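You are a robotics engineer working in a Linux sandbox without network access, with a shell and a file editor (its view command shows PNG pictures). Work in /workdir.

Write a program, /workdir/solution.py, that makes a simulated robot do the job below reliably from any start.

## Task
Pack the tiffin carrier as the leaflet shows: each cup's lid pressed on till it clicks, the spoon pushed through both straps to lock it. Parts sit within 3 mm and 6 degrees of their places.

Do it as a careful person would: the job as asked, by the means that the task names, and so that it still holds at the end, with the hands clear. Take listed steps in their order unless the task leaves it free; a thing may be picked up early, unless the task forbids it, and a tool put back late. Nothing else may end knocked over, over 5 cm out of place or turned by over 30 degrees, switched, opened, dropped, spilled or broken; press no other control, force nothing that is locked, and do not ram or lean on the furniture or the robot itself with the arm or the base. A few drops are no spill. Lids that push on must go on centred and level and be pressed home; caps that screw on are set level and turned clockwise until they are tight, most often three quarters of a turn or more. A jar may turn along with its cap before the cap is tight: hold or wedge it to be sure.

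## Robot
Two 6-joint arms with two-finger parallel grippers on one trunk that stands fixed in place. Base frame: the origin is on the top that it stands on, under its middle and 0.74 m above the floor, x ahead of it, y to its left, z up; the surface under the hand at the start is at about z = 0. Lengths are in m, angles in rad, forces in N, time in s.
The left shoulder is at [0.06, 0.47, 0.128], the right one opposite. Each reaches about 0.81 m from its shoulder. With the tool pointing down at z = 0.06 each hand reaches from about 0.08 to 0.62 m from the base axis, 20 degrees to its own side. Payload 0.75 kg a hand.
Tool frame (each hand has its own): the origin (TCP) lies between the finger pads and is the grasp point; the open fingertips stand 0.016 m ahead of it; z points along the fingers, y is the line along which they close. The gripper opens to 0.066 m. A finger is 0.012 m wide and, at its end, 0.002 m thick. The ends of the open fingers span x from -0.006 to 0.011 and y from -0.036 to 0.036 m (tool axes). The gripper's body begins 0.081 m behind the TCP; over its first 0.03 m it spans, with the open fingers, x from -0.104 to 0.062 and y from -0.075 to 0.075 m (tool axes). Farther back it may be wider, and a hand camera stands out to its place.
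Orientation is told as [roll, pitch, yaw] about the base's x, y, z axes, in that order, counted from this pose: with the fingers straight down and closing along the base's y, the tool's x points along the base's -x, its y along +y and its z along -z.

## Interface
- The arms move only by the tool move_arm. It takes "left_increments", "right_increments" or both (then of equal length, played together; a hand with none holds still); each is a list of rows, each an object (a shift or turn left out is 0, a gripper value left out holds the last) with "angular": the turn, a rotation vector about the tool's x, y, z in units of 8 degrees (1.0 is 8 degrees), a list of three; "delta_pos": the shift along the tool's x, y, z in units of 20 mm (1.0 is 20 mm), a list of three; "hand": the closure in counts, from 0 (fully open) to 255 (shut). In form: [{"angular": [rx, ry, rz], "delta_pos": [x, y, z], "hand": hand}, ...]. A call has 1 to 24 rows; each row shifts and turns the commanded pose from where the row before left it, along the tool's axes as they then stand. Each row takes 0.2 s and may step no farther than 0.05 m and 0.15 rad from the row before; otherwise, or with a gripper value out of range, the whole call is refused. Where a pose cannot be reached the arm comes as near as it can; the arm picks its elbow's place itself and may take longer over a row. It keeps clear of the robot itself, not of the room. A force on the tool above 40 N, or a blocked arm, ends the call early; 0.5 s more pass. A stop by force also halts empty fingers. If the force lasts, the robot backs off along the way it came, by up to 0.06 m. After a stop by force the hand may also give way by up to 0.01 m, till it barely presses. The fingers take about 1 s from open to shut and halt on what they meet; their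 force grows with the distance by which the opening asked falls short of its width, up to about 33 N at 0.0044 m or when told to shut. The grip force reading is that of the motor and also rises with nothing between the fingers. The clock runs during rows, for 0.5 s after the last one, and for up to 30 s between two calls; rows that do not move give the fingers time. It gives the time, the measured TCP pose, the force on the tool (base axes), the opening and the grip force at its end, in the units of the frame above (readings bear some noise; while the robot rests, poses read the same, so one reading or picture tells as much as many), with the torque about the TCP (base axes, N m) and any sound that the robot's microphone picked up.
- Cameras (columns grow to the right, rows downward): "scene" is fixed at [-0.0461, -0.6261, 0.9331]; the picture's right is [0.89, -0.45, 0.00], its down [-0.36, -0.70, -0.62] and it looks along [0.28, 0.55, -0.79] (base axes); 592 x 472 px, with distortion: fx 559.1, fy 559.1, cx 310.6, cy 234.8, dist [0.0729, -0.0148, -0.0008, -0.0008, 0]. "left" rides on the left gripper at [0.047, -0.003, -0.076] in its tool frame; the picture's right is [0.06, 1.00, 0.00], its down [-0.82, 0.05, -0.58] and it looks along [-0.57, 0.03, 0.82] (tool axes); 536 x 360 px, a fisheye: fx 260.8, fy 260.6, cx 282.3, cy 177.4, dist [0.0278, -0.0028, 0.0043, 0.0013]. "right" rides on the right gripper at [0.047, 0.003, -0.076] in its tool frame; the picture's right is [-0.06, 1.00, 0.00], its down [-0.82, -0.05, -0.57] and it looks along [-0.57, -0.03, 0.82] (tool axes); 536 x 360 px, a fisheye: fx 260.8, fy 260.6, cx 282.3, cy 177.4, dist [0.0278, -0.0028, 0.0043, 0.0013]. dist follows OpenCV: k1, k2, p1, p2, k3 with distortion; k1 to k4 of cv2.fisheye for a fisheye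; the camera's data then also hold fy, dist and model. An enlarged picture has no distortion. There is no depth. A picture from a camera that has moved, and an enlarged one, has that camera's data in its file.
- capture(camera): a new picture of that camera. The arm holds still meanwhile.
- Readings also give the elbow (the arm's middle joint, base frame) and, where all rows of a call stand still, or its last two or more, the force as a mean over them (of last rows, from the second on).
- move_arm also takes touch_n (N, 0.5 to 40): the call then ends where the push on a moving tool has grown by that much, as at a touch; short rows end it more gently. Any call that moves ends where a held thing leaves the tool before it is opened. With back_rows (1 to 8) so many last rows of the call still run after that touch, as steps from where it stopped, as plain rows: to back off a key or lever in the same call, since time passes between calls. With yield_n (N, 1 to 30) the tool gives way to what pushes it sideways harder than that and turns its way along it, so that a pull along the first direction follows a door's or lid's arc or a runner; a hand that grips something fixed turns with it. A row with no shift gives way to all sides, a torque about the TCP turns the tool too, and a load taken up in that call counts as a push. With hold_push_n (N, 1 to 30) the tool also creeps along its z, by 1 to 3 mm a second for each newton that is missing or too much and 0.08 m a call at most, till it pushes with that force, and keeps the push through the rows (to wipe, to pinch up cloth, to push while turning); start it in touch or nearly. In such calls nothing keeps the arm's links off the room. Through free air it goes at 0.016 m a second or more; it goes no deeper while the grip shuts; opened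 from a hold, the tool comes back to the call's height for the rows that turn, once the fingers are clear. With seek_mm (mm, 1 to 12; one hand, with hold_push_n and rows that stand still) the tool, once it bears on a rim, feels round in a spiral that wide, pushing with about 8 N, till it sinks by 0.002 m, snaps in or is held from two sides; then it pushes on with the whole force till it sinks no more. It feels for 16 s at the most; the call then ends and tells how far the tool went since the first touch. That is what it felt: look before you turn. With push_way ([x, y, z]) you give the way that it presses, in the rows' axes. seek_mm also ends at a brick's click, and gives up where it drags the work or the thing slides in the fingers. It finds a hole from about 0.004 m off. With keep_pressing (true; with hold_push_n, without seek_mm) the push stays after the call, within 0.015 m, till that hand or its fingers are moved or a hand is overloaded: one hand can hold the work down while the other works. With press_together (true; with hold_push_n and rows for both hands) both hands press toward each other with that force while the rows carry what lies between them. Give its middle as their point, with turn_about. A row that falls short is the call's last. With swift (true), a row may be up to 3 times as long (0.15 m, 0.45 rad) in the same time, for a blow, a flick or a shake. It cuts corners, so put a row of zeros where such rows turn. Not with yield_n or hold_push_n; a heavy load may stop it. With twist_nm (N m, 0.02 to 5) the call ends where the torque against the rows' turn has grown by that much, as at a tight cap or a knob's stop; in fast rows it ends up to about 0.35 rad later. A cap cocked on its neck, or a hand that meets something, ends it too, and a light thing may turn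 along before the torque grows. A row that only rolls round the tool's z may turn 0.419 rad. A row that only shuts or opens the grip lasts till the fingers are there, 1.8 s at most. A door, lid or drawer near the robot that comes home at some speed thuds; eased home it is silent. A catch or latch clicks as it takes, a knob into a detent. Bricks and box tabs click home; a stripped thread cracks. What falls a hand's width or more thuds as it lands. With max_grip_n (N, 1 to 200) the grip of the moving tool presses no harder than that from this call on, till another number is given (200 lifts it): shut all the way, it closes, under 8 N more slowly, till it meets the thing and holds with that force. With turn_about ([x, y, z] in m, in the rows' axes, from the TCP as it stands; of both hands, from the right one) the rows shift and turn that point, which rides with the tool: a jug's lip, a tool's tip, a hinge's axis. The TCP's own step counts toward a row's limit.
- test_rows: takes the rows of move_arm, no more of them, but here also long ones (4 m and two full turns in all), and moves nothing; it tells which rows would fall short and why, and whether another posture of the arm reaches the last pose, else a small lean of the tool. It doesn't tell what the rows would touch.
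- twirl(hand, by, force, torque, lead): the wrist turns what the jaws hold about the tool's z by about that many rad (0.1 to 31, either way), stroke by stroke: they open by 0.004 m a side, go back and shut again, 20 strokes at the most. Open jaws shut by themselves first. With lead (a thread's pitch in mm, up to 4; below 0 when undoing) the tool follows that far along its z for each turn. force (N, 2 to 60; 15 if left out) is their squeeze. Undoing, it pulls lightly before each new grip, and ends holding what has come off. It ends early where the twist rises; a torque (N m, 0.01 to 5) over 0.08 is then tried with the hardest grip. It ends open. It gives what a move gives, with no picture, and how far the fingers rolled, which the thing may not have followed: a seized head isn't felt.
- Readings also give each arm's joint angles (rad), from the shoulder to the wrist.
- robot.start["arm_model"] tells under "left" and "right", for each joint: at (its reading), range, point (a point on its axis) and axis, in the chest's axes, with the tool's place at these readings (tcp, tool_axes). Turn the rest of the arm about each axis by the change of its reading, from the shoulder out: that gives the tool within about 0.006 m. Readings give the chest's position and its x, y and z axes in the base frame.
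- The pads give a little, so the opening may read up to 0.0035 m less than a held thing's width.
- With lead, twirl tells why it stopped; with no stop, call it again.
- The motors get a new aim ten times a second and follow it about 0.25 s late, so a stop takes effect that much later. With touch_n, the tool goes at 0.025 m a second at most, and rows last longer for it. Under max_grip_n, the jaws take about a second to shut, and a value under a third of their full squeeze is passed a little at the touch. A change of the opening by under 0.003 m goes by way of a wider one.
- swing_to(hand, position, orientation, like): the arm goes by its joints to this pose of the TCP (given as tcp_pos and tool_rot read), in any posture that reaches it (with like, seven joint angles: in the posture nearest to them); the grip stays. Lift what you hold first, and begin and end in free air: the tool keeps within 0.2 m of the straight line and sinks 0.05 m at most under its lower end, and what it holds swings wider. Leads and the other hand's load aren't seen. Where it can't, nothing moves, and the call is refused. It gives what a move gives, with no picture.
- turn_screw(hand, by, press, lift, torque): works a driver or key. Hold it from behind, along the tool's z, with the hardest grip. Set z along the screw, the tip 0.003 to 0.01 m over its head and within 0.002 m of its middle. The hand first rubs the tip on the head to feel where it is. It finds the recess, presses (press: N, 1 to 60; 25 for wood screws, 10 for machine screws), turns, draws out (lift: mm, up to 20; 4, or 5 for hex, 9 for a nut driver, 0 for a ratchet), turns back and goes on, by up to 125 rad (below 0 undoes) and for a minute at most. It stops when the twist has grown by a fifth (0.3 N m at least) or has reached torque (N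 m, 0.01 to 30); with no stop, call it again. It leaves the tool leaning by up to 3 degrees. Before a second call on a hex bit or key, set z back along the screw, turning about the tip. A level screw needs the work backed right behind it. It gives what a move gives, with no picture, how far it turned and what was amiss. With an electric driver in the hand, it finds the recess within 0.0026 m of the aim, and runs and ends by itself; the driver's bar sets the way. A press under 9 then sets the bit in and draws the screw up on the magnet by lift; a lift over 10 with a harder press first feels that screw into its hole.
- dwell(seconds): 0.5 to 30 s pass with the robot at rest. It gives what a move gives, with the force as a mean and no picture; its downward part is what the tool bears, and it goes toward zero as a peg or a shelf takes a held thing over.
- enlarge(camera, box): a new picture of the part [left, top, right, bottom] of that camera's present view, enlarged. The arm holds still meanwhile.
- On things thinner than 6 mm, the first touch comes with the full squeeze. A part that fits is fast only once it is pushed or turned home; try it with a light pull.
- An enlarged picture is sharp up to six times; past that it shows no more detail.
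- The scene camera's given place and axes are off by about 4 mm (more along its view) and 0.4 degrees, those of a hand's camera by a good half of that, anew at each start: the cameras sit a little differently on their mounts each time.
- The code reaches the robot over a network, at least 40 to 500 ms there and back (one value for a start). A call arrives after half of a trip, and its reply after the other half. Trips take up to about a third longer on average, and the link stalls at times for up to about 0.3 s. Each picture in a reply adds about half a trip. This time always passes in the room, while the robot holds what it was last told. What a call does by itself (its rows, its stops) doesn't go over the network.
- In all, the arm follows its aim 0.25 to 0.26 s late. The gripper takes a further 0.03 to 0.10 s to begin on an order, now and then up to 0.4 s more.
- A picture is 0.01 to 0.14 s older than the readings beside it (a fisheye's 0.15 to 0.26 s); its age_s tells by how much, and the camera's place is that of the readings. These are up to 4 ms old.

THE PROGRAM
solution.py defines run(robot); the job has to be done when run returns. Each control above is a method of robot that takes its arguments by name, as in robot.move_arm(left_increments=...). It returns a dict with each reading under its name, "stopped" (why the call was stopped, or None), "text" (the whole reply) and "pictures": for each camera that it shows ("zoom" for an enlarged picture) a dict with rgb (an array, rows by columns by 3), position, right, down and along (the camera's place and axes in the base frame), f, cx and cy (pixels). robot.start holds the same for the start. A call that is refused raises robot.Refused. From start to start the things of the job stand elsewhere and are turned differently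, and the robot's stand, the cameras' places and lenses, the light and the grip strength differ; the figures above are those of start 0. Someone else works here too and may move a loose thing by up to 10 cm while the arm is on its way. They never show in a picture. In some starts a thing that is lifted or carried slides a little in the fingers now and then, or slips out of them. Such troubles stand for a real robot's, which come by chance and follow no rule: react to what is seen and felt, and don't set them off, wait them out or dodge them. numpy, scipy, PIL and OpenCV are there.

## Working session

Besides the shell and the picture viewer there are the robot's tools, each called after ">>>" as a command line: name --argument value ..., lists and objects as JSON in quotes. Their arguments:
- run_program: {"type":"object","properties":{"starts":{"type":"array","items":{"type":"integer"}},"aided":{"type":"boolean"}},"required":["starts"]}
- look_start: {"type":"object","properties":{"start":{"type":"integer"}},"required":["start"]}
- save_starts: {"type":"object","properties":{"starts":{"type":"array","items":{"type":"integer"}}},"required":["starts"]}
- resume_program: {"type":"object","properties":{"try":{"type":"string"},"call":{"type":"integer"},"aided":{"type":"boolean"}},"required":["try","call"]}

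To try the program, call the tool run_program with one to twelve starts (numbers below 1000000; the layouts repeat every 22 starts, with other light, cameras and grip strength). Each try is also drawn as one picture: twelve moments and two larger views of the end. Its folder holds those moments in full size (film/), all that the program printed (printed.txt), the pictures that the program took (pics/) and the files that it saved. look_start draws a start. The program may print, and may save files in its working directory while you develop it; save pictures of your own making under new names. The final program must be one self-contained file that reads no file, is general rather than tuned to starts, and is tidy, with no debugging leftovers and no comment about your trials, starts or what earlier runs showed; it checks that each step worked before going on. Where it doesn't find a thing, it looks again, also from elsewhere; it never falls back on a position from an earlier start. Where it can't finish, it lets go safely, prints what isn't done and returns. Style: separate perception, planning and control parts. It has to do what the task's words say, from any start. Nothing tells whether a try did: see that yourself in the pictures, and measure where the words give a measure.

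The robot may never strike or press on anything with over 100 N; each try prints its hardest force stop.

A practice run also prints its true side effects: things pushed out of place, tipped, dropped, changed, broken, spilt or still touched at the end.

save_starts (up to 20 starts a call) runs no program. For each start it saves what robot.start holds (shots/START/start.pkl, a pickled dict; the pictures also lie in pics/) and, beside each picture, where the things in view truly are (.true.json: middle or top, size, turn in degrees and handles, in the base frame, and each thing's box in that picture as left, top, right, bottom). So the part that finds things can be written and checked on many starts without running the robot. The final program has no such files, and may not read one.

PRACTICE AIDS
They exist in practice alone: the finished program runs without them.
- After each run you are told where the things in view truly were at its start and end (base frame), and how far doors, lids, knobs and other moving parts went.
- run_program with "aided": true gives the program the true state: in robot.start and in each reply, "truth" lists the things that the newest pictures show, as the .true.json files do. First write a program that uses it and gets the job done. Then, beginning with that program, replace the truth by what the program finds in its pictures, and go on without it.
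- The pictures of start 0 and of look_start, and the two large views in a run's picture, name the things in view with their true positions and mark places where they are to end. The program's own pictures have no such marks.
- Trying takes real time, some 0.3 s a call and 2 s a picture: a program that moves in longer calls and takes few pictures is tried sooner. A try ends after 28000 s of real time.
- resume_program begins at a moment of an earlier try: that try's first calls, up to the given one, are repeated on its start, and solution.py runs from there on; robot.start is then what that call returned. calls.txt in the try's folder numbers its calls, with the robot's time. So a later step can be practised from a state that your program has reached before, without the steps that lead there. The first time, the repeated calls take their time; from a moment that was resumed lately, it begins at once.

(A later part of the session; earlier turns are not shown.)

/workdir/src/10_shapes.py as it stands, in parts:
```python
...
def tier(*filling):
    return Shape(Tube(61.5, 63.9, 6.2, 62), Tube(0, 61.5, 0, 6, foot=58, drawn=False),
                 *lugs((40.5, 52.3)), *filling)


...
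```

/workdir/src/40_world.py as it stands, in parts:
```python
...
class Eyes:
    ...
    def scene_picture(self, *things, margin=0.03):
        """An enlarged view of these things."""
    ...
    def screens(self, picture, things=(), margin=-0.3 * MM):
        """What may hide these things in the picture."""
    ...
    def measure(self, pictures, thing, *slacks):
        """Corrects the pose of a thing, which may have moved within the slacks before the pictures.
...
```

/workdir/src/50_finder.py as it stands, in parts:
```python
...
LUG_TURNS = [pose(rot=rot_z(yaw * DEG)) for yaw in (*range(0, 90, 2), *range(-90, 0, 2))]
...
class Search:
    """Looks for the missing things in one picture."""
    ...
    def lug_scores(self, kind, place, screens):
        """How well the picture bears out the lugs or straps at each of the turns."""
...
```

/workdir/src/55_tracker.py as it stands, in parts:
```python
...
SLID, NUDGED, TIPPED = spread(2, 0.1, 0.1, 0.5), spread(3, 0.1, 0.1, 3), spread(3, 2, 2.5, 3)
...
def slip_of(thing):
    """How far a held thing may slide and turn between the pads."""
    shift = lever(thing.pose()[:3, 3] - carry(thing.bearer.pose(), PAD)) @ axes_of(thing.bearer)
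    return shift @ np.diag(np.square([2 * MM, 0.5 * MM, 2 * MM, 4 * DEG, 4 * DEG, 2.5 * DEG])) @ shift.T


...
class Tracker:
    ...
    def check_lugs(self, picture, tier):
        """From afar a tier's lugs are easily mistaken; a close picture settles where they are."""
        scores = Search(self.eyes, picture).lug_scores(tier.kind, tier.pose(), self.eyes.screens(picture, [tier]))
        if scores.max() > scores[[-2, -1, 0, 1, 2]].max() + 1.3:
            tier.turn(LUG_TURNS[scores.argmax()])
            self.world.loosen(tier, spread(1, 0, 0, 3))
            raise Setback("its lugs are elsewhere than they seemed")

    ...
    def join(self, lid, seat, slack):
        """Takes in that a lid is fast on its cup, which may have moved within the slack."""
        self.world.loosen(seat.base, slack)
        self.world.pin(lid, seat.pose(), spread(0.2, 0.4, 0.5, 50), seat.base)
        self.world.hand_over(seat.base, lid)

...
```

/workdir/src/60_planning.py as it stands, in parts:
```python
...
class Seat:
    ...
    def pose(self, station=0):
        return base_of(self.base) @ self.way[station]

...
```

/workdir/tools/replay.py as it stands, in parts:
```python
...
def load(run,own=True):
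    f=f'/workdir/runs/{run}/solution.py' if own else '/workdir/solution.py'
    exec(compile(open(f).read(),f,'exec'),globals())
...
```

```bash
cd /workdir; cat > /tmp/q.py <<'EOF'
import pickle,numpy as np
R=pickle.load(open('/tmp/lugres.pkl','rb'))
def m(rel): return rel[[-2,-1,0,1,2]].max(), rel[5:-4].max()
for (n,j),L in R.items():
    look=[r for c,cam,h,r in L if not h]
    sc=[r for c,cam,h,r in L if h and cam=='scene']
    print(n[9:],j,' '.join('%.1f/%.1f'%m(r) for r in look),' | held scene:',' '.join('%.1f/%.1f'%m(r) for r in sc[:3]),' sum3 %.1f/%.1f'%m(sum(sc[:3])) if sc else '')
EOF
python3 /tmp/q.py
```

```text
138 1 3.7/2.0 0.0/0.3  | held scene: 10.5/4.4 3.6/2.7 6.7/1.7  sum3 20.8/8.8
138 2 3.9/1.6 0.0/0.1  | held scene: 9.4/2.5 6.6/1.2 5.6/0.7  sum3 21.5/3.5
138 9 5.2/0.7 0.0/1.5  | held scene: 8.4/1.7 8.0/1.5 7.0/1.5  sum3 23.4/4.5
140 1 7.0/2.4 0.0/0.7  | held scene: 9.8/4.0 7.7/2.7 8.3/3.4  sum3 25.9/9.2
140 2 6.3/1.4 0.0/0.7  | held scene: 20.2/8.4 17.1/6.1 10.7/3.9  sum3 48.0/16.5
140 9 5.8/1.0 0.0/0.0  | held scene: 12.2/5.3 10.1/5.0 7.9/2.9  sum3 30.2/11.9
141 1 5.8/1.0 0.0/1.5 0.7/1.8 5.2/0.8 0.0/0.5  | held scene: 4.7/2.2 3.8/2.6 3.0/2.4  sum3 10.8/6.3
141 2 2.8/1.0 0.0/0.8  | held scene: 4.5/2.3 4.0/1.5 4.1/2.0  sum3 10.9/5.6
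141 9 5.0/1.6 0.0/1.5  | held scene: 4.7/1.9 4.0/1.9 6.0/2.3  sum3 12.4/5.5
143 1 2.3/1.5 0.0/0.2  | held scene: 6.9/2.1 2.9/2.0 4.8/1.6  sum3 14.5/4.0
143 2 4.3/2.2 0.0/0.3  | held scene: 9.7/2.5 4.8/1.5 3.8/1.7  sum3 16.2/3.6
143 10 4.3/1.0 0.0/0.8  | held scene: 6.6/1.4 6.0/2.0 3.6/1.1  sum3 13.4/3.8
144 1 4.0/1.2 3.5/1.0 0.0/0.5  | held scene: 10.2/3.7 6.6/2.7 4.6/1.2  sum3 19.8/6.8
144 2 3.8/2.2 0.0/1.1  | held scene: 10.1/3.1 4.0/1.6 6.4/1.4  sum3 20.5/6.2
144 9 7.0/1.2 0.0/0.9  | held scene: 10.0/3.7 5.1/1.7 5.4/1.8  sum3 20.5/7.1
145 1 5.8/1.6 0.0/1.1  | held scene: 10.1/2.9 6.1/1.9 4.6/2.4  sum3 20.5/5.9
145 2 8.4/1.9 0.0/1.2  | held scene: 10.3/2.4 8.0/2.1 6.9/2.5  sum3 25.2/6.6
145 9 6.3/1.3 0.0/0.6  | held scene: 8.4/3.3 5.5/2.2 5.6/2.2  sum3 18.8/6.8
146 1 4.1/2.1 3.3/3.3  | held scene: 1.5/1.9 0.0/1.3 1.8/1.7  sum3 3.3/3.0
146 2 3.9/1.2 0.0/0.5  | held scene: 8.2/4.4 7.8/3.5 9.4/3.2  sum3 25.5/9.8
146 9 5.2/1.0 0.0/0.6  | held scene: 6.4/3.1 5.0/1.9 4.9/2.2  sum3 16.3/5.7
147 1 5.7/0.5 0.0/0.8  | held scene: 11.1/3.0 7.2/2.4 6.2/1.6  sum3 24.5/5.1
147 2 2.2/1.1 5.5/1.2 0.0/0.6  | held scene: 7.7/2.7 4.7/2.5 5.0/1.6  sum3 16.8/4.6
147 9 6.1/0.8 0.0/1.1  | held scene: 11.4/3.1 7.5/3.7 8.1/1.6  sum3 27.0/7.0
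153 1 5.2/1.0 6.0/1.5 0.0/0.5  | held scene: 16.9/11.2 13.9/7.9 10.9/4.4  sum3 41.6/22.7
153 2 5.9/0.9 0.0/0.5  | held scene: 17.3/12.1 10.4/7.9 12.5/7.3  sum3 40.2/27.3
153 9 6.5/0.8 0.0/0.5  | held scene: 16.8/11.1 10.8/8.4 12.8/6.8  sum3 40.4/26.3
```

```bash
cd /workdir; cat > /tmp/e.py <<'EOF'
import sys; sys.path.insert(0,'tools'); from sub import sub
sub('55','''    def check_lugs(self, picture, tier):
        """From afar a tier's lugs are easily mistaken; a close picture settles where they are."""
        scores = Search(self.eyes, picture).lug_scores(tier.kind, tier.pose(), self.eyes.screens(picture, [tier]))
        if scores.max() > scores[[-2, -1, 0, 1, 2]].max() + 1.3:
''','''    def check_lugs(self, tier, slack, *pictures):
        """From afar a tier's lugs are easily mistaken; close pictures settle where they are."""
        eyes, scores = self.eyes, np.zeros(len(LUG_TURNS))
        close_up = eyes.scene_picture(tier)
        for picture in (*pictures, close_up) if eyes.measure([close_up], tier, slack) else pictures:
            scores += Search(eyes, picture).lug_scores(tier.kind, tier.pose(), eyes.screens(picture, [tier]))
        if scores.max() > scores[[-2, -1, 0, 1, 2]].max() + 0.5:
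''')
sub('80','''            tracker.check_lugs(picture, thing)
''','''            tracker.check_lugs(thing, NUDGED, picture)
''')
sub('80','''                picture = self.eyes.scene_picture(thing)
                if self.eyes.measure([picture], thing, slip_of(thing)):
                    self.tracker.check_lugs(picture, thing)
''','''                self.tracker.check_lugs(thing, slip_of(thing))
''')
EOF
python3 /tmp/e.py; cat src/60_planning.py
```

```text
# ======================================================================================
# Planning: grasps and seats
# ======================================================================================

FRAME_FLOOR, TIER_PITCH, TIER_FLOOR, LID_SEAT, STRAP_TOP, CUP_RADIUS = 5, 56, 6, 27, 203.3, 32.9
CUP_BEARINGS = 90 * DEG, 210 * DEG, 330 * DEG
HOVER = 70 * MM
FINE, FAIR = (1.2, 2.5), (2.2, 4)


class Grasp:
    """The tool's pose in a part's axes, the part's width there, and the openings to take it and let it go."""

    def __init__(self, tool, width, opening, release, cost=0, force=FULL_SQUEEZE):
        self.tool, self.width, self.opening, self.release = tool, width, opening, release
        self.cost, self.force = cost, force


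def lookout(thing, tool):
    """From where the hand looks at a thing before it takes it there; a tier's lugs have to show."""
    return pose(HOVER * np.r_[-tool[:2, 2], 1]) @ tool @ pose([50 * MM * (thing.kind in TIERS), 0, 0])


def pinch(point, bearing, lean, roll):
    """The tool pose that closes along the bearing, its pads reaching down to the point."""
    rot = rot_z((bearing - 90) * DEG) @ rot_x(roll * DEG) @ rot_y(lean * DEG) @ TOOL_DOWN
    pad = np.multiply(point, MM) + UP * PAD_RADIUS * (abs(rot[2, 0]) + abs(rot[2, 2]))
    return pose(pad - rot @ PAD, rot)


def both_ways(*angles):
    return [0] + [side * angle for angle in angles for side in (-1, 1)]


def grasps_for(thing):
    """Leaning and rolling cost something, and so does a poor view of the part from the hand's camera.

    Fingers that close on the spoon at a slant squeeze gently, lest it flips.
    """
    def family(point, bearings, leans, sizes, cost=0, roll=0, force=FULL_SQUEEZE):
        return [Grasp(pinch(point, bearing, lean, roll), *np.multiply(sizes, MM),
                      cost + abs(lean) / 15 * (1 + cost * bool(roll)), force)
                for bearing in bearings for lean in leans]

    steep = np.array(both_ways(15, 28, 38, 45, 50, 54))
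    back, forth = steep[steep <= 0], steep[steep > 0]
    if thing.kind == "lid":
        options = family((0, 0, 9.8), [0], steep, (12.4, 30, 20))
    elif thing.kind in ROUND:
        options = (family((26, 0, 23.5), [0, 180], [0, -12, -24], (2.8, 16, 8))
                   + family((26, 0, 23.5), [0, 180], [12, 24], (2.8, 16, 8), 1)
                   + family((0, 0, 17), [0], back, (53.5, 66, 66), 0.3)
                   + family((0, 0, 17), [0], forth, (53.5, 66, 66), 2))
    elif thing.kind == "cover":
        options = [grasp for roll in both_ways(14)
                   for grasp in family((0, 0, 37.5), [0], steep[:9], (8.1, 30, 24), abs(roll) / 5, roll)]
    elif thing.kind == "spoon":
        neck, sizes = (62, 0, -8), (13, 32, 28)
        options = [grasp for roll in both_ways(7, 12, 15, 17, 18.5, 20)
                   for bearing, leans, cost in ((-90, back, 0), (-90, forth, 8), (90, steep, 8))
                   for grasp in family(neck, [bearing], leans, sizes, cost + (roll / 5) ** 2, roll,
                                       10 if roll else FULL_SQUEEZE)]
    else:
        floor = 46 if thing.kind == "rice tier" else 39
        options = [grasp for angle in both_ways(15, 30) for grasp in
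                   family(rot_z(angle * DEG) @ [0, 62.7, floor], [90 + angle, angle - 90],
                          both_ways(12, 24), (3.3, 18, 10), abs(angle) / 15)]
    return sorted(options, key=lambda grasp: grasp.cost)


def symmetries(thing):
    count = 24 if thing.kind in ROUND else 1 if thing.kind == "spoon" else 2
    return [pose(rot=rot_z(2 * np.pi * k / count)) for k in range(count)]


class Seat:
    """Where a part goes, on a base or on the table (None).

    Its way holds the part's poses from its place back to free air; the robot looks at each
    of these stations, and has an aim for how near it comes (mm, across and along the way).
    If it snags, it feels for the opening along the tight direction. The part is pressed on
    with the forces in turn and has to end within the play. A part that clicks onto its base
    then goes on to another seat, and takes the base along.
    """

    LEEWAY = 4.5 * MM

    def __init__(self, base, place, stations, axis=UP, forces=(2,), play=(4, 4), tight=0 * UP, then=None):
        self.base, self.forces, self.play, self.then = base, forces, np.multiply(play, MM), then
        self.way = [place @ pose(np.multiply(offset, MM if np.ndim(offset) else axis * MM)) for offset in stations]
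        self.aims, self.tight = list(stations.values()), tight

    def pose(self, station=0):
        return base_of(self.base) @ self.way[station]

    def poses(self):
        return [self.pose(station) for station in range(len(self.way))]

    def direction(self):
        return unit(self.pose(1)[:3, 3] - self.pose()[:3, 3])

    def nearest_turn(self, thing):
        """The turn that leaves the thing looking the same and best lines its axes up with the seat."""
        angle = yaw_of(inverse(thing.pose()) @ self.pose())
        step = 2 * np.pi / len(symmetries(thing))
        return pose(rot=rot_z(angle if thing.kind in ROUND else step * round(angle / step)))

    def miss(self, thing, station=0):
        return deviation(thing.pose() @ self.nearest_turn(thing), self.pose(station), thing.shape.skin,
                         self.direction())

    def station_of(self, thing):
        """The station at which the thing is, or None if it is off the way."""
        misses = np.array([self.miss(thing, station) for station in range(len(self.way))])
        station = int(norm(misses).argmin())
        return station if (misses[station] < [8 * MM, 35 * MM]).all() else None

    def slant(self, thing):
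        """How far the thing leans in the tight direction, as it does where its other side is caught."""
        return (inverse(self.pose()) @ thing.pose())[:2, 2] @ self.tight[:2]

    def holds(self, thing):
        centred = deviation(thing.pose(), self.pose(), [0 * UP], self.direction())[0] < 2.2 * MM
        return thing.bearer is self.base and not self.then and centred and (self.miss(thing) < self.play).all()


class Stroke(Seat):
    """The way on which the spoon's tail comes down beside a thing and sweeps it along an arc."""

    LEEWAY = 10 * MM

    def __init__(self, thing, yaw, length, radius):
        def swept(share):
            return pivot @ pose(rot=rot_z(-share * length / radius)) @ pose(-AHEAD * radius * MM)

        pivot = pose(levelled(thing.pose(), 0)[:3, 3], rot_z(yaw)) @ pose(AHEAD * radius * MM)
        offsets = [(0, -behind * np.sign(length), up) for behind, up in ((20, 0), (28, 0), (30, 0), (42, 0), (42, 55))]
        super().__init__(None, pose(UP * 14 * MM, rot_y(-8 * DEG)) @ pose(AHEAD * 80 * MM),
                         dict.fromkeys(offsets, (3, 5)), forces=())
        self.way = [swept(share) @ place for share, place in zip((1, 2 / 3, 1 / 3, 0, 0), self.way)]
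        self.track = [swept(share) for share in np.linspace(0, 1, 8)]


def tier_seat(frame, level):
    """A tier slips in between the straps from the side; then its lugs go down over their tips."""
    height = FRAME_FLOOR + level * TIER_PITCH
    top = STRAP_TOP - height
    between = [top - depth for depth in (125, 67, 48, 35) if top - depth > 14]
    stations = {0: FINE, **dict.fromkeys([7, *between, top - 24, (0, 28, top - 20), (0, 28, top + 10)], FAIR)}
    return Seat(frame, pose(UP * height * MM), stations, forces=(3,), tight=AHEAD)


def cover_seat(frame):
    stations = {0: FAIR, 7: FAIR, 16: FAIR, 27: FINE, 40: FAIR}
    return Seat(frame, pose(UP * (FRAME_FLOOR + 3 * TIER_PITCH) * MM), stations, forces=(3,), tight=AHEAD)


def cup_place(bearing):
    return pose(rot_z(bearing) @ [CUP_RADIUS, 0, TIER_FLOOR] * MM)


def cup_seat(dish, bearing):
    return Seat(dish, cup_place(bearing), {0: FINE, 6: FINE, 20: FAIR, 37: FAIR, 68: FAIR})


def lid_seat(cup, dish, bearing):
    """A lid keeps off the dish's rim on its way down. Once it is on, the cup is set right by it."""
    closed = Seat(dish, raised(cup_place(bearing), LID_SEAT * MM), {0: FINE, 5: FINE, 37: FAIR, 68: FAIR})
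    inward = {tuple(rot_z(bearing) @ offset): FAIR for offset in ((-4, 0, 17), (-5, 0, 40))}
    return Seat(cup, pose(UP * LID_SEAT * MM), {0: (2.2, 4.5), 8: FINE, **inward}, forces=(4, 7, 11, 15),
                then=closed)


def spoon_seat(frame, side):
    """The blade passes the middle of the first slot and dips a little toward the cover."""
    line = pose(rot=rot_z(side)) @ pose([67.5 * MM, 0, 185.2 * MM], rot_y(-0.6 * DEG))
    guided = 3, 4
    stations = {0: (3.5, 0.9), 8: guided, 20: guided, 30: FAIR, 45: FAIR, 90: guided, 135: guided, 153: guided,
                163: FINE, 185: FAIR}
    return Seat(frame, line @ pose([-39.2 * MM, 0, 0]), stations, axis=AHEAD, forces=(), play=(7, 2.2),
                tight=-1.8 * UP)


def table_seat(thing, x, y, yaw):
    lying = pose(UP * 7.5 * MM, rot_y(-1.35 * DEG)) if thing.kind == "spoon" else pose()
    return Seat(None, pose([x, y, 0], rot_z(yaw)) @ lying, {0: (4, 4), 8: (4, 4), 45: (4, 4)})


# ======================================================================================
# Planning: clearance, transfers and paths
# ======================================================================================

Transfer = namedtuple("Transfer", "cost limb grasp turn seat")
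TOO_COSTLY, RELAY_COST = 44, 3
FREE_AIR, SAFE_HEIGHT, MOST_TILT = 0.02, 0.31, 8 * DEG


def gap_between(movers, obstacles, limit):
    """The least distance between two lists of placed shapes, or the limit if that is less."""
    centres = np.array([carry(place, shape.centre) for shape, place in obstacles])
    radii = np.array([shape.radius for shape, _ in obstacles])
    for shape, place in movers:
        for k in np.flatnonzero(norm(centres - carry(place, shape.centre)) < radii + shape.radius + limit):
            other, where = obstacles[k]
            relative = inverse(where) @ place
            limit = other.gap_to(carry(relative, shape.skin), limit)
            limit = shape.gap_to(carry(inverse(relative), other.skin), limit)
            if limit <= 0:
                return 0
    return limit


def height_of(movers):
    return min((shape.skin @ place[2, :3]).min() + place[2, 3] for shape, place in movers)


def digging(tool, opening):
    """How far the fingers would reach into the table."""
    return max(0, -height_of(fingers_at(tool, opening)))


def gap_to_base(limb, palm):
    """The robot by itself keeps the palm well clear of the arm's base."""
    return gap_between([palm], [limb.base()], 80 * MM) - 40 * MM


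def strain(joints):
    """What a posture costs: more near the joints' limits and with the arm stretched."""
    room = np.minimum(joints - JOINT_LOW, JOINT_HIGH - joints).min()
    if room < 0.03 or joints[2] < 0.48 or joints[4] < 0.2:
        return np.inf
    return (2 * max(0, 1 - room / 0.25) ** 2 + 8 * max(0, 1.15 - joints[2]) ** 2 + 40 * max(0, 0.62 - joints[2])
            + 4 * max(0, 0.6 - joints[4]) + 0.04 * joints[5] ** 2)


def bent(joints, elbow):
    """The posture drawn up and in until the elbow has that bend; a stretched arm feels forces that are not there."""
    return joints + max(0, elbow - joints[2]) * np.array([0, -0.75, 1, 0, -0.25, 0])


def straight(limb, start, goal, step=4 * MM):
    """The joint path on which the tool goes straight from one pose to another."""
    delta = difference(goal, start)
    count = int(max(norm(delta[:3]) / step, norm(delta[3:]) / 0.05)) + 1
    return [limb.solve(nudged(start, delta * (k + 1) / count)) for k in range(count)]


class Planner:
    """Chooses arms, grasps, spots and paths in the world as it is known."""

    def __init__(self, world):
        self.world = world

    def obstacles(self, *movers):
        things = [thing for thing in self.world.things if not any(map(thing.goes_with, movers))]
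        return self.world.fixtures() + [(thing.shape, thing.pose()) for thing in things]

    def overhang(self, points):
        """How far points lie beyond the part of the table on which the job's things were seen."""
        planes = self.world.ground.equations
        return max(0, (points[:, :2] @ planes[:, :2].T + planes[:, 2]).max())

    def crowding(self, limb, tools, opening, obstacles):
        """What it costs that the arm passes near things at these poses."""
        gap = 15 * MM
        for tool in tools:
            upper, fore, palm, *fingers = limb.shapes(limb.solve(tool), opening)
            gap = min(height_of([fore, palm]), gap_between([fore, palm], obstacles, 2 * gap)) / 2
            gap = gap_between([upper, *fingers], obstacles, min(gap, gap_to_base(limb, palm)))
            if gap < 1.2 * MM:
                return np.inf
        return (9 * MM / gap - 0.6 + 0.5 * digging(tools[0], opening) / MM
                + 12 * self.overhang(carry(tools[0], PALM.skin[::12])))

    def stances(self, thing, places, taking):
        """A function of limb and grasp: the cost and the thing's turn that suit these places best."""
        obstacles, turns = self.obstacles(thing), symmetries(thing)

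        @lru_cache(maxsize=None)
        def stance(limb, grasp):
            ways = [[place @ turn @ grasp.tool for place in places] for turn in turns]
            if taking:
                ways = [[tool, raised(tool, 25 * MM), lookout(thing, tool)] for tool, *_ in ways]
            strains = [max(strain(limb.true_joints(tool) - limb.errors[:6]) for tool in (way[0], way[-1]))
                       for way in ways]
            best = TOO_COSTLY, None
            for k in np.argsort(strains):
                if strains[k] < best[0] - 0.2:
                    opening = grasp.opening if taking else grasp.release
                    cost = strains[k] + self.crowding(limb, ways[k], opening, obstacles)
                    best = (cost, turns[k]) if cost < best[0] else best
            return best
        return stance

    def cheapest(self, grasps, taking, putting, seat, bound):
        best = Transfer(bound, None, None, None, seat)
        for grasp, limb in itertools.product(grasps, self.world.limbs.values()):
            if grasp.cost < best.cost and grasp.cost + taking(limb, grasp)[0] < best.cost:
                cost = grasp.cost + taking(limb, grasp)[0] + putting(limb, grasp)[0]
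                if cost < best.cost:
                    best = Transfer(cost, limb, grasp, taking(limb, grasp)[1], seat)
        return best

    def transfer(self, thing, seat, grasps):
        """The best way to bring a thing to a seat, or else to a spot from which that is easier.

        Fingers that are wide open find room only on the table.
        """
        taking = self.stances(thing, [thing.pose()], True)
        putting = self.stances(thing, seat.poses(), False)
        slim = [grasp for grasp in grasps if grasp.release < FULL_OPENING]
        best = self.cheapest(slim, taking, putting, seat, TOO_COSTLY)
        for count, spot in enumerate(self.spots(thing)[:60] if best.cost > RELAY_COST + 3 else []):
            if count >= 8 and best.limb and thing.kind in ROUND:
                break
            resting = self.stances(thing, spot.poses(), True)
            first = self.cheapest(grasps, taking, resting, spot, best.cost - RELAY_COST)
            second = self.cheapest(slim, resting, putting, seat, best.cost - RELAY_COST - first.cost)
            if first.limb and second.limb:
                best = first._replace(cost=first.cost + second.cost + RELAY_COST)
        return best

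    def effort(self, thing, places, taking=False, bound=TOO_COSTLY):
        """What it costs at the least to take a thing at these places, or to lead it along them."""
        stance = self.stances(thing, places, taking)
        return self.cheapest(grasps_for(thing), stance, lambda *_: (0, None), None, bound).cost

    def stroke(self, spoon, thing):
        """The best stroke that brings a thing well within reach."""
        obstacles = self.obstacles(thing, spoon)
        best = TOO_COSTLY, None
        yaws, lengths = np.radians(both_ways(*range(10, 80, 10))) + np.pi, both_ways(80, 130, 180, 230)[1:]
        for yaw, length, radius in itertools.product(yaws, lengths, (250, 1000)):
            stroke = Stroke(thing, yaw, length, radius)
            movers = [(spoon.shape, place) for place in stroke.poses()] + [(thing.shape, p) for p in stroke.track]
            if gap_between(movers, obstacles, FREE_AIR) > FREE_AIR / 2:
                beyond = pose(1.025 * stroke.track[-1][:3, 3])
                cost = abs(length) / 100 + self.effort(thing, [beyond], True, best[0])
                cost += self.effort(spoon, stroke.poses(), False, best[0] - cost + 1)
                best = (cost, stroke) if cost < best[0] else best
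        if best[1] is None:
            raise Unfinished(f"the {thing.kind} is out of reach")
        return best[1]

    def turn_for(self, thing, grasp, seat):
        """The turn at which a thing best goes to a seat as it sits in the hand, or None."""
        actual = Grasp(inverse(thing.local), grasp.width, grasp.opening, grasp.release)
        return self.stances(thing, seat.poses(), False)(thing.bearer, actual)[1]

    def has_room(self, thing, grasp, seat):
        """Whether the hand can go all the way to a seat with the thing turned as it is."""
        limb, tools = thing.bearer, [place @ inverse(thing.local) for place in seat.poses()]
        return np.isfinite(sum(strain(limb.solve(tool)) for tool in tools)
                           + self.crowding(limb, tools, grasp.release, self.obstacles(thing)))

    def spots(self, thing):
        """Seats on free parts of the table; roomy ones near to both arms come first."""
        obstacles, options = self.obstacles(thing), []
        yaws = np.arange(0, 2 * np.pi / len(symmetries(thing)) - DEG, 30 * DEG)
        for x, y, yaw in itertools.product(np.arange(0.1, 0.56, 0.04), np.arange(-0.32, 0.6, 0.04), yaws):
            seat = table_seat(thing, x, y, yaw)
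            if self.overhang(carry(seat.pose(), thing.shape.skin[::6])) == 0:
                gap = gap_between([(thing.shape, seat.pose())], obstacles, 3 * FREE_AIR)
                if gap > FREE_AIR:
                    reach = max(norm(limb.shoulder[:2, 3] - [x, y]) for limb in self.world.limbs.values())
                    options.append((reach - 2 * gap, seat))
        return [seat for _, seat in sorted(options, key=lambda option: option[0])]

    def gauge(self, limb, opening=None):
        """A function of the joints: the gap between the limb with its load and all else."""
        others = [link for other in self.world.limbs.values() if other is not limb for link in other.shapes()]
        obstacles = self.obstacles(limb) + others
        carried = [(t.shape, inverse(limb.pose()) @ t.pose()) for t in self.world.things if t.goes_with(limb)]

        def gap(joints, floor=0):
            links = limb.shapes(joints, opening)
            load = [(shape, links[2][1] @ local) for shape, local in carried]
            least = min(height_of(links[1:] + load) - floor, gap_to_base(limb, links[2]),
                        gap_between(links[2:3] + load, links[:1], 2 * FREE_AIR))
            return min(gap_between(links[1:] + load, obstacles, least), 3 * gap_between(links[:1], obstacles, 0.01))
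        return gap

    def rise(self, limb):
        """The joint path on which the tool goes up until it is in free air, or as free as it can get."""
        gap, path = self.gauge(limb), [limb.joints]
        while len(path) < 25 and gap(path[-1]) < 1.4 * FREE_AIR:
            joints = bent(limb.solve(raised(limb.pose(path[-1]), 10 * MM)), min(0.7, limb.joints[2]))
            if np.isinf(strain(bent(joints, 0.7))):
                break
            path.append(joints)
        return path[1:1 + np.argmax([gap(joints) for joints in path])]

    def descent(self, limb):
        """How far the tool can go straight down until it or its load meets something."""
        gap = self.gauge(limb)
        return next((depth for depth in np.arange(0, 0.4, 2 * MM)
                     if gap(limb.solve(raised(limb.pose(), -depth))) <= 0), 0)

    def route(self, limb, goal, lowest):
        """Joint paths up and across to where a straight way leads on to the goal; a load stays upright."""
        held, gap = self.world.held_by(limb), self.gauge(limb)
        if self.overhang(np.array([limb.pose()[:3, 3], goal[:3, 3]])) > 0.08:
            lowest = SAFE_HEIGHT

        def upright(joints):
            if held is None or held.kind in ("lid", "spoon"):
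                return joints
            place = limb.pose(joints) @ held.local
            excess = 1 - MOST_TILT / max(MOST_TILT, tilt_of(place))
            return limb.solve(nudged(place, excess * difference(levelled(place), place)) @ inverse(held.local))

        def via(tool, height, radius):
            """The tool drawn up and in as far as that is easy; for the rest the whole arm tips back."""
            outward = (tool[:3, 3] - limb.shoulder[:3, 3]) * [1, 1, 0]
            shift = UP * max(0, max(lowest, height) - tool[2, 3]) - unit(outward) * max(0, norm(outward) - radius)
            for share in np.linspace(1, 0, 11):
                joints = limb.solve(pose(share * shift) @ tool)
                if strain(joints) < 4:
                    break
            joints = bent(joints, 0.85)
            lacking = max(0, tool[2, 3] + shift[2] - limb.pose(joints)[2, 3])
            return joints - np.eye(6)[1] * min(0.5, lacking / norm(outward))

        def across(first, last):
            length = norm(limb.pose(last)[:3, 3] - limb.pose(first)[:3, 3])
            count = int(abs(last - first).max() / 0.05 + length / 0.025)
            return [upright(first + (last - first) * (k + 1) / (count + 1)) for k in range(count)] + [last]

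        needs = [min(FREE_AIR, 0.7 * gap(end)) for end in (limb.joints, limb.solve(goal))]
        best = -0.6 * FREE_AIR, None
        for radius, height in itertools.product((1, 0.5, 0.4, 0.28), (0.1, 0.15, 0.2, 0.25, 0.28, 0.31, 0.34)):
            first, last = via(limb.pose(), height, radius), via(goal, height, radius)
            legs = [straight(limb, limb.pose(), limb.pose(first), 0.015), across(first, last),
                    straight(limb, limb.pose(last), goal, 0.015)]
            path = np.concatenate(legs)
            if (path < JOINT_LOW).any() or (path > JOINT_HIGH).any() or abs(np.diff(path, axis=0)).max() > 0.6:
                continue
            spare = 0
            for leg, need, floor in ((legs[1], FREE_AIR, 55 * MM), (legs[0], needs[0], 0), (legs[2], needs[1], 0)):
                for joints in leg:
                    if spare > best[0] and need > 0:
                        spare = min(spare, (gap(joints, floor) / need - 1) * FREE_AIR)
            best = (spare, legs[:2]) if spare > best[0] else best
            if spare == 0:
                break
        if best[1] is None:
            raise Setback("there is no free way for the arm")
        return best[1]
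```

```bash
cd /workdir; export OMP_NUM_THREADS=1 OPENBLAS_NUM_THREADS=1; cat exp/r20.py; python3 exp/r20.py '2[2-5]' | cut -c1-150 | head -120; sed -n 1,75p src/20_robot.py
```

```text
import re,glob,sys
out=[]
for f in sorted(glob.glob('runs/0%s*/dev.txt'%sys.argv[1])):
    L=open(f).read().split('\n'); P=[i for i,l in enumerate(L) if '== plan' in l]+[len(L)]
    for a,b in zip(P,P[1:]):
        if 'plan spoon at' not in L[a]: continue
        seg=L[a:b]; g=[i for i,l in enumerate(seg) if 'grip 0.0' in l]
        if not g: continue
        see=[l for l in seg[:g[0]] if 'see spoon' in l][-1]; m=re.search(r'err \[.* (\S+) *\].*tilt (\S+)',see)
        aft=[l for l in seg[g[0]:g[0]+5] if 'see spoon' in l]; ta=re.search(r'tilt (\S+)',aft[0]) if aft else None
        out.append('%s %s%s%s w%s z%s t%s>%s%s'%(f[5:-8].replace('_start',':')[1:],'R' if 'by right' in L[a] else 'L',re.search(r'lean (\S+)',L[a])[1],'T' if 'press' in seg[g[0]-1] else '',seg[g[0]].split()[-2],m and m[1],m and m[2],ta and ta[1].split('/')[1],' DROP' if any('slipped out' in l for l in seg) else ' TWIST' if any('twisted' in l for l in seg) else ''))
print(' | '.join(o for o in out if ' R' in o or 'DROP' in o or float(o.split()[2][1:])<12)); print(len(out))
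22:11 R-50 w10.2 z-0.9 t0.2/0>11 | 22:11 R-49T w11.2 z2.7 t1.4/1>3 | 22:11 R-44T w10.9 z2.4 t1.4/1>0 | 22:8 R-15 w12.7 z0.4 t1.0/0>0 | 22:8 L-49T w11.
76
# ======================================================================================
# Models: the robot
#
# Joint vectors hold waist, shoulder, elbow, forearm roll, wrist pitch and wrist roll,
# with the right arm's signs for both arms.
# ======================================================================================

UPPER_ARM, UPPER_ARM_BEND, FOREARM, HAND_LENGTH = 0.3059, 0.1961, 0.3, 0.1998
JOINT_LOW = np.array([-3.05, -1.81, 0.035, -3.05, -1.83, -3.05])
JOINT_HIGH = np.array([3.05, 1.22, 3.10, 3.05, 2.19, 3.05])
TOOL_DOWN = np.diag([-1.0, 1.0, -1.0])
PAD, PAD_RADIUS = np.array([3.1, 0, 11]) * MM, 5 * MM
FULL_OPENING, FULL_SQUEEZE = 66 * MM, 200


def finger(side):
    """A finger, in tool axes but with y counted from its pad."""
    def slab(*sections, drawn):
        return Hull([(x, side * y, z) for z, xs, ys in sections for x in xs for y in ys], drawn)
    return Shape(slab((16, (-1.9, 8.1), (0, 1.7)), (-34, (-17.8, 18.8), (4, 21.1)), drawn=True),
                 slab((-31, (-20, 19), (4, 23)), (-47, (-25, 30), (5, 26)),
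                      (-62, (-28, 30), (6, 26)), (-77, (-20, 22), (6, 26)), drawn=False))


FINGERS = {side: finger(side) for side in (-1, 1)}
PALM = Shape(box((-24, 27), (-76, 76), (-110, -76)), box((20, 62), (-13, 13), (-97, -71)),
             box((-116, -30), (-26, 26), (-142, -94)), box((-42, 30), (-32, 32), (-225, -85)))
UPPER_ARM_SHAPE = Shape(box((-23, 23), (-23, 23), (100, 320)), box((-22, 85), (-45, 45), (265, 330)))
FOREARM_SHAPE = Shape(box((-28, 28), (-40, 40), (-25, 325)))
ARM_BASE = Shape(Tube(0, 48, 0, 150), Tube(0, 70, 0, 80), Tube(0, 108, 0, 14),
                 box((-200, 0), (-50, 50), (0, 50)))
HEAD_POLE = Shape(Tube(0, 52, 0, 45), Tube(0, 42, 0, 90), box((-180, -140), (-20, 20), (560, 715)),
                  Hull([(x + u, v, z) for u, v in ring(20) for x, z in ((5, 90), (-158, 565))]),
                  Hull([(x, y, z) for x, z in ((-155, 680), (-130, 708), (-92, 676), (-116, 648))
                        for y in (-38, 86)]))


def fingers_at(tool, opening):
    return [(shape, tool @ pose([0, side * opening / 2, 0])) for side, shape in FINGERS.items()]


def link_poses(joints):
    """Upper arm, forearm and tool, seen from the shoulder."""
    upper = rot_z(joints[0]) @ rot_y(joints[1])
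    fore = upper @ rot_y(joints[2])
    tool = fore @ rot_z(joints[3]) @ rot_y(joints[4]) @ rot_z(joints[5])
    elbow = upper @ rot_y(UPPER_ARM_BEND)[:, 2] * UPPER_ARM
    tcp = elbow + fore[:, 2] * FOREARM + tool[:, 2] * HAND_LENGTH
    return pose(rot=upper), pose(elbow, fore), pose(tcp, tool)


def joints_for(tool):
    """The elbow-up joints for a tool pose seen from the shoulder; stretched if too far."""
    wrist = tool[:3, 3] - tool[:3, 2] * HAND_LENGTH
    waist = np.arctan2(wrist[1], wrist[0])
    cosine = (wrist @ wrist - UPPER_ARM ** 2 - FOREARM ** 2) / (2 * UPPER_ARM * FOREARM)
    bend = np.arccos(np.clip(cosine, -1, 1))
    lean = (np.arctan2(norm(wrist[:2]), wrist[2])
            - np.arctan2(FOREARM * np.sin(bend), UPPER_ARM + FOREARM * np.cos(bend)))
    m = (rot_z(waist) @ rot_y(lean + bend)).T @ tool[:3, :3]
    return np.array([waist, lean - UPPER_ARM_BEND, bend + UPPER_ARM_BEND,
                     np.arctan2(m[1, 2], m[0, 2]), np.arccos(np.clip(m[2, 2], -1, 1)),
                     np.arctan2(m[2, 1], -m[2, 0])])


def joint_torques(joints, forces):
    """The torques from forces that act on the given links (0 to 2) at the given points."""
    upper, fore, tool = link_poses(joints)
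    wrist = carry(fore, UP * FOREARM)
    axes = np.array([UP, upper[:3, 1], upper[:3, 1], fore[:3, 2],
                     fore[:3, :3] @ rot_z(joints[3])[:, 1], tool[:3, 2]])
    origins = np.array([0 * UP, 0 * UP, fore[:3, 3], wrist, wrist, wrist])
    torques = np.zeros(6)
    for link, point, force in forces:
        count = (2, 3, 6)[link]
```

```bash
cd /workdir; python3 exp/r20.py '2[2-5]' | fold -w 200; grep -h 'plan spoon' runs/025_start1{40,44,43,37}/dev.txt | cut -c1-170; cat exp/s2.py; cat exp/full.py; cat tools/build.sh
```

```text
22:11 R-50 w10.2 z-0.9 t0.2/0>11 | 22:11 R-49T w11.2 z2.7 t1.4/1>3 | 22:11 R-44T w10.9 z2.4 t1.4/1>0 | 22:8 R-15 w12.7 z0.4 t1.0/0>0 | 22:8 L-49T w11.2 z2.9 t1.3/1>2 | 23:102 R-0 w12.5 z-1.4 t0.7/0>0 
| 23:94 R-0 w12.6 z1. t1.4/0>0 | 23:96 R-15 w12.6 z0.9 t1.4/0>0 | 23:99 R-53 w1.3 z1.4 t0.1/0>None | 23:99 R-52 w1.1 z1.2 t0.6/0>None | 23:99 R-52 w0.0 z6.5 t2.8/10>None | 23:99 R-50 w0.0 z4.6 t2.5/1>
None | 23:99 R-50T w11.2 z1.6 t1.8/1>None DROP | 23:99 R-51T w12.2 z0.2 t1.7/1>None DROP | 23:99 R-50T w8.6 z-1.3 t1.2/1>None DROP | 23:99 R-50T w8.7 z0.8 t1.6/1>None DROP | 24:110 R-0 w12.5 z1.1 t1.0
/0>0 | 24:111 R-0 w12.2 z1. t0.7/0>0 | 24:115 R-0T w12.7 z1.7 t1.5/0>0 | 24:117 R-0 w12.2 z0.5 t0.8/0>0 | 24:121 R-28 w12.7 z-0.6 t0.3/0>0 | 24:121 L-44T w11.1 z2.8 t1.3/1>1 DROP | 24:124 R-0 w13.0 z-
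0.3 t0.8/0>3 | 24:126 R-15 w12.9 z1.2 t1.1/0>0 | 24:127 R-0 w12.5 z-0. t0.6/0>0 | 24:128 R-0 w12.4 z-0. t2.1/0>0 | 24:129 R-0 w12.8 z0.2 t0.6/0>9 | 25:133 R-0 w12.4 z1.7 t3.0/0>0 | 25:135 R-50 w14.9 z
1.1 t2.6/0>2 | 25:137 R-1 w12.5 z1.1 t1.6/0>0 | 25:140 R-38 w11.8 z0.9 t2.2/0>2 DROP | 25:140 R-38T w11.2 z0.4 t1.5/1>None DROP | 25:140 R-37T w10.9 z1.4 t1.0/1>6 DROP | 25:140 R-38T w9.2 z-5.6 t0.5/1
80>180 | 25:141 R-15 w12.2 z0.9 t1.5/0>0 | 25:143 R-27 w13.0 z-0.1 t0.5/0>0 | 25:143 L-44T w10.9 z2.8 t1.4/1>1 | 25:144 R-38 w0.0 z1.8 t2.7/0>None | 25:144 R-33 w0.0 z-1.3 t6.2/9>None | 25:144 R-34 w0
.0 z13.5 t2.8/1>None | 25:144 R-31 w0.0 z7.9 t1.6/1>None | 25:144 R-26 w10.4 z4. t1.7/1>8 DROP | 25:145 R-0 w12.1 z2. t4.6/0>0 | 25:146 R-1 w12.9 z0.4 t1.1/0>0 | 25:147 R-15 w12.8 z0.2 t2.5/0>0 | 25:1
53 R-28 w12.8 z-1.1 t0.4/1>1
76
651   787 == plan spoon at [507.  -3.] by right cost 3.3/2.5 w 13 lean -38 RELAY [518.  12.] cpu 0
676   847 == plan spoon at [693. -96.] by right cost 3.7/2.5 w 13 lean -38 RELAY [518.  12.] cpu 0
690   864 == plan spoon at [702. -89.] by right cost 3.8/2.5 w 13 lean -37 RELAY [518.  12.] cpu 0
710   889 == plan spoon at [671. -59.] by right cost 2.8/2.5 w 13 lean -38 RELAY [518.  12.] cpu 0
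867  1080 == plan spoon at [140.  -3.] by left cost 6.1/0.0 w 13 lean 0 cpu 2
717  1109 == plan spoon at [524.  20.] by right cost 8.8/2.5 w 13 lean -38 RELAY [300.  -0.] cpu 2
733  1149 == plan spoon at [524.  13.] by right cost 8.1/1.9 w 13 lean -28 RELAY [300.  -0.] cpu 2
742  1167 == plan spoon at [520.  21.] by right cost 8.1/1.9 w 13 lean -33 RELAY [300.  -0.] cpu 2
753  1189 == plan spoon at [501.  24.] by right cost 11.3/1.9 w 13 lean -34 RELAY [300.  -0.] cpu 2
767  1215 == plan spoon at [490.  21.] by right cost 9.7/1.9 w 13 lean -31 RELAY [300.  -0.] cpu 2
779  1238 == plan spoon at [488.  22.] by right cost 10.2/1.9 w 13 lean -26 RELAY [300.  -0.] cpu 2
797  1272 == plan spoon at [307.  40.] by left cost 1.4/0.0 w 13 lean -0 cpu 0
234   271 == plan spoon at [508.   1.] by right cost 11.2/1.9 w 13 lean -27 RELAY [100. 200.] cpu 6
334   384 == plan spoon at [102. 200.] by left cost 5.6/3.0 w 13 lean -44 RELAY [563. -99.] cpu 0
967  1187 == plan spoon at [178.  81.] by left cost 1.1/0.0 w 13 lean 1 cpu 0
932  1461 == plan spoon at [ 478. -219.] by right cost 4.4/0.0 w 13 lean -1 RELAY [260.  -0.] cpu 3
969  1526 == plan spoon at [261.  -0.] by left cost 1.1/0.0 w 13 lean 1 cpu 0
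1045  1642 == plan spoon at [383. 129.] by left cost 1.9/1.0 w 13 lean -17 cpu 0
def body(robot):
    h=Handler(robot); h.survey(list(h.world.missing),least=2)
    thing=max((t for t in h.world.things if t.kind in ROUND),key=lambda t:t.pose()[0,3])
    try: h.fill(h.planner.spots(thing)[0],thing)
    except (Setback,Unfinished) as e: print('NOT',e)
    h.withdraw()
def run(robot): dev_run(robot,body)
body=run
def run(robot): dev_run(robot,body)
#!/bin/bash
# build.sh final | build.sh [experiment.py]
cd /workdir
if [ "$1" = final ]; then cat src/*.py > solution.py; else cat src/*.py tools/dev.py ${1:-exp/full.py} > solution.py; fi
python3 -m py_compile solution.py && wc -l solution.py
```

```bash
cd /workdir; cat tools/dev.py 2>/dev/null | head -150; ls tools
```

```text
# ---------------- development wrapper (never part of the final file) ----------------
import pickle, time, traceback
np.set_printoptions(precision=1, suppress=True, linewidth=200)
KIND={'tiffin frame':'frame','tiffin cover':'cover','locking spoon':'spoon','cup lid':'lid'}
class DEV: log=[]; lines=[]; truth=[]; t=0; npic=0; hook=None; fit=None; qs=[]; marks=[]
def say(*a):
    DEV.lines.append('%3d %5.0f '%(len(DEV.log),DEV.t)+' '.join(str(x) for x in a))
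class Rec:
    def __init__(s,r):
        s.r=r; s.start=r.start; s.Refused=r.Refused; DEV.truth=r.start.get('truth',[])
    def __getattr__(s,name):
        def f(**kw):
            r=getattr(s.r,name)(**kw)
            d={k:v for k,v in r.items() if k!='pictures'}
            d['pictures']={c:{k:v for k,v in p.items() if k!='rgb'} for c,p in r.get('pictures',{}).items()}
            DEV.log.append((name,kw,d)); DEV.t=r.get('time',DEV.t); DEV.truth=r.get('truth') or DEV.truth
            extra=[l for l in r['text'].split('\n') if not l.startswith(('time','left_','right_','chest','left joints','right joints','taken','stops so far'))]
            extra=[e for e in extra if not e.startswith(('hardest press','stops so far'))]
            if (extra and name!='enlarge') or r['stopped']: say('  !!',name,r['stopped'],extra)
            return r
        return f
MID={'frame':101.7,'rice tier':31,'empty tier':31,'pickle cup':16,'chutney cup':16,'lid':10,'cover':25,'spoon':-2.6}
def terr(thing):
    if thing.kind not in MID or not DEV.truth: return ''
    T=thing.pose(); c=carry(T,UP*MID[thing.kind]*MM)
    ts=[t for t in DEV.truth if KIND.get(t['name'],t['name'])==thing.kind]
    if not ts: return ''
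    t=min(ts,key=lambda t:norm(t['centre']-c))
    e=(c-t['centre'])*1e3
    if norm(e)>60: return 'err far'
    y='' if thing.kind in ROUND else ' yaw %.1f'%((yaw_of(T)/DEG-t['yaw']+90)%180-90)
    return 'err %s%s tilt %.1f/%s'%(e,y,tilt_of(T)/DEG,t['tilt'])
def wrap(cls,name,after=None,before=None):
    f=getattr(cls,name)
    def g(s,*a,**k):
        b=before(s,*a,**k) if before else None
        r=f(s,*a,**k)
        if after: after(s,r,b,*a,**k)
        return r
    setattr(cls,name,g)
def _match(s,r,b,picture,anchor,samples,*a):
    DEV.qs.append(picture.camera[0]+str(round(r.quality*100)))
    if not isinstance(anchor,Thing):
        say('   fit',picture.camera,'mount' if anchor else 'align','n',len(samples),'q %.2f'%r.quality,'sur %.0f'%s.world.surprise(*s.reading(r,anchor)),r.delta*1e3)
        if DEV.hook: DEV.hook(picture,anchor,r)
wrap(Eyes,'match',_match)
def _bf(s,r,b,picture,thing,slacks):
    if r:
        DEV.fits.append((r.fit,s.world.surprise(*s.reading(r.fit,thing)) if slacks else 0))
        if DEV.hook: DEV.hook(picture,thing,r.fit)
wrap(Eyes,'best_fit',_bf)
def _m0(s,pictures,thing,*a): DEV.fits=[]; DEV.qs=[]; return thing.pose()
def _m1(s,r,b,pictures,thing,*slacks):
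    d=difference(thing.pose(),b)
    if DEV.fits and slacks: say('   see',thing.kind,r,'n',*[len(f.samples) for f,_ in DEV.fits],'q','/'.join(DEV.qs),'sur',*[round(x) for _,x in DEV.fits],d[:3]*1e3,d[3:]/DEG,terr(thing))
wrap(Eyes,'measure',_m1,_m0)
wrap(Arm,'follow',lambda s,r,b,legs,*a,**k: say('  mv',s.limb.name[0],(s.limb.pose()[:3,3]*1e3).round().astype(int),'miss',difference(s.limb.pose(),s.limb.pose(legs[-1][-1]))[:3]*1e3,'dq',(s.limb.joints-legs[-1][-1])*1e3,'F',s.reply[s.limb.name+'_force']))
wrap(Arm,'press',lambda s,r,b,goal,push,*a,**k: say('  press',push,'off',difference(s.limb.pose(),goal)*1e3,'F',s.reply[s.limb.name+'_force']))
wrap(Arm,'grip',lambda s,r,b,o,*a,**k: say('  grip %.1f -> %.1f'%(o*1e3,s.limb.opening*1e3),s.reply[s.limb.name+'_grasp_force']))
wrap(Planner,'stroke',lambda s,r,b,*a: say('== stroke',r.track[0][:2,3]*1e3,r.track[-1][:2,3]*1e3,'yaw %.0f'%(yaw_of(r.pose())/DEG),'cpu %.0f'%(time.process_time()-b)),lambda *a: time.process_time())
def desc(thing,tr):
    if not tr.limb: return thing.kind+' NONE'
    T=thing.pose()@tr.turn@tr.grasp.tool
    return '%s at %s by %s cost %.1f/%.1f w %.0f lean %.0f%s'%(thing.kind,(thing.pose()[:2,3]*1e3).round(),tr.limb.name,tr.cost,tr.grasp.cost,tr.grasp.width*1e3,np.arcsin(T[2,0])/DEG,'' if tr.seat.base else ' RELAY %s'%(tr.seat.pose()[:2,3]*1e3).round())
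wrap(Planner,'transfer',lambda s,r,b,thing,seat,g: say('== plan',desc(thing,r),'cpu %.0f'%(time.process_time()-b)),lambda *a: time.process_time())
def _w(s,r,b,limb,thing,seat):
    d=difference(inverse(seat.pose())@thing.pose()@seat.nearest_turn(thing),pose())
    tip=' tip %s'%(carry(inverse(s.frame.pose())@thing.pose(),[-.119,0,0])*1e3) if thing.kind=='spoon' else ''
    say('  AT',thing.kind,r,d[:3]*1e3,d[3:]/DEG,tip)
wrap(Tracker,'watch',_w)
_init=Setback.__init__
def _sb(s,*a): _init(s,*a); say('** SETBACK',*a)
Setback.__init__=_sb
def truth_things(w):
    for t in DEV.truth:
        k=KIND.get(t['name'],t['name'])
        thing=next((m for m in w.missing if m.kind==k),None)
        if thing: w.find(thing,pose(t['centre'][:2]+[0.0162 if k=='spoon' else 0],rot_z(t['yaw']*DEG)),spread(1,0.1,0.05,1))
def dev_run(robot,body):
    t0=time.process_time(); R=Rec(robot)
    try: body(R)
    except Exception: say(traceback.format_exc()); print(traceback.format_exc()[-200:])
    say('cpu %.0f'%(time.process_time()-t0))
    if type(robot).__name__ not in ('Fake','Replay'):
        pickle.dump((robot.start,DEV.log),open('log.pkl','wb')); open('dev.txt','w').write('\n'.join(DEV.lines)+'\n')
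acc.py
build.sh
cmd.py
dev.py
fake.py
fsum.sh
lib.py
mont.py
moved.py
pics.py
replay.py
show.sh
snap.py
state.py
sub.py
survey_check.py
surveys.py
top.py
worlds.py
```

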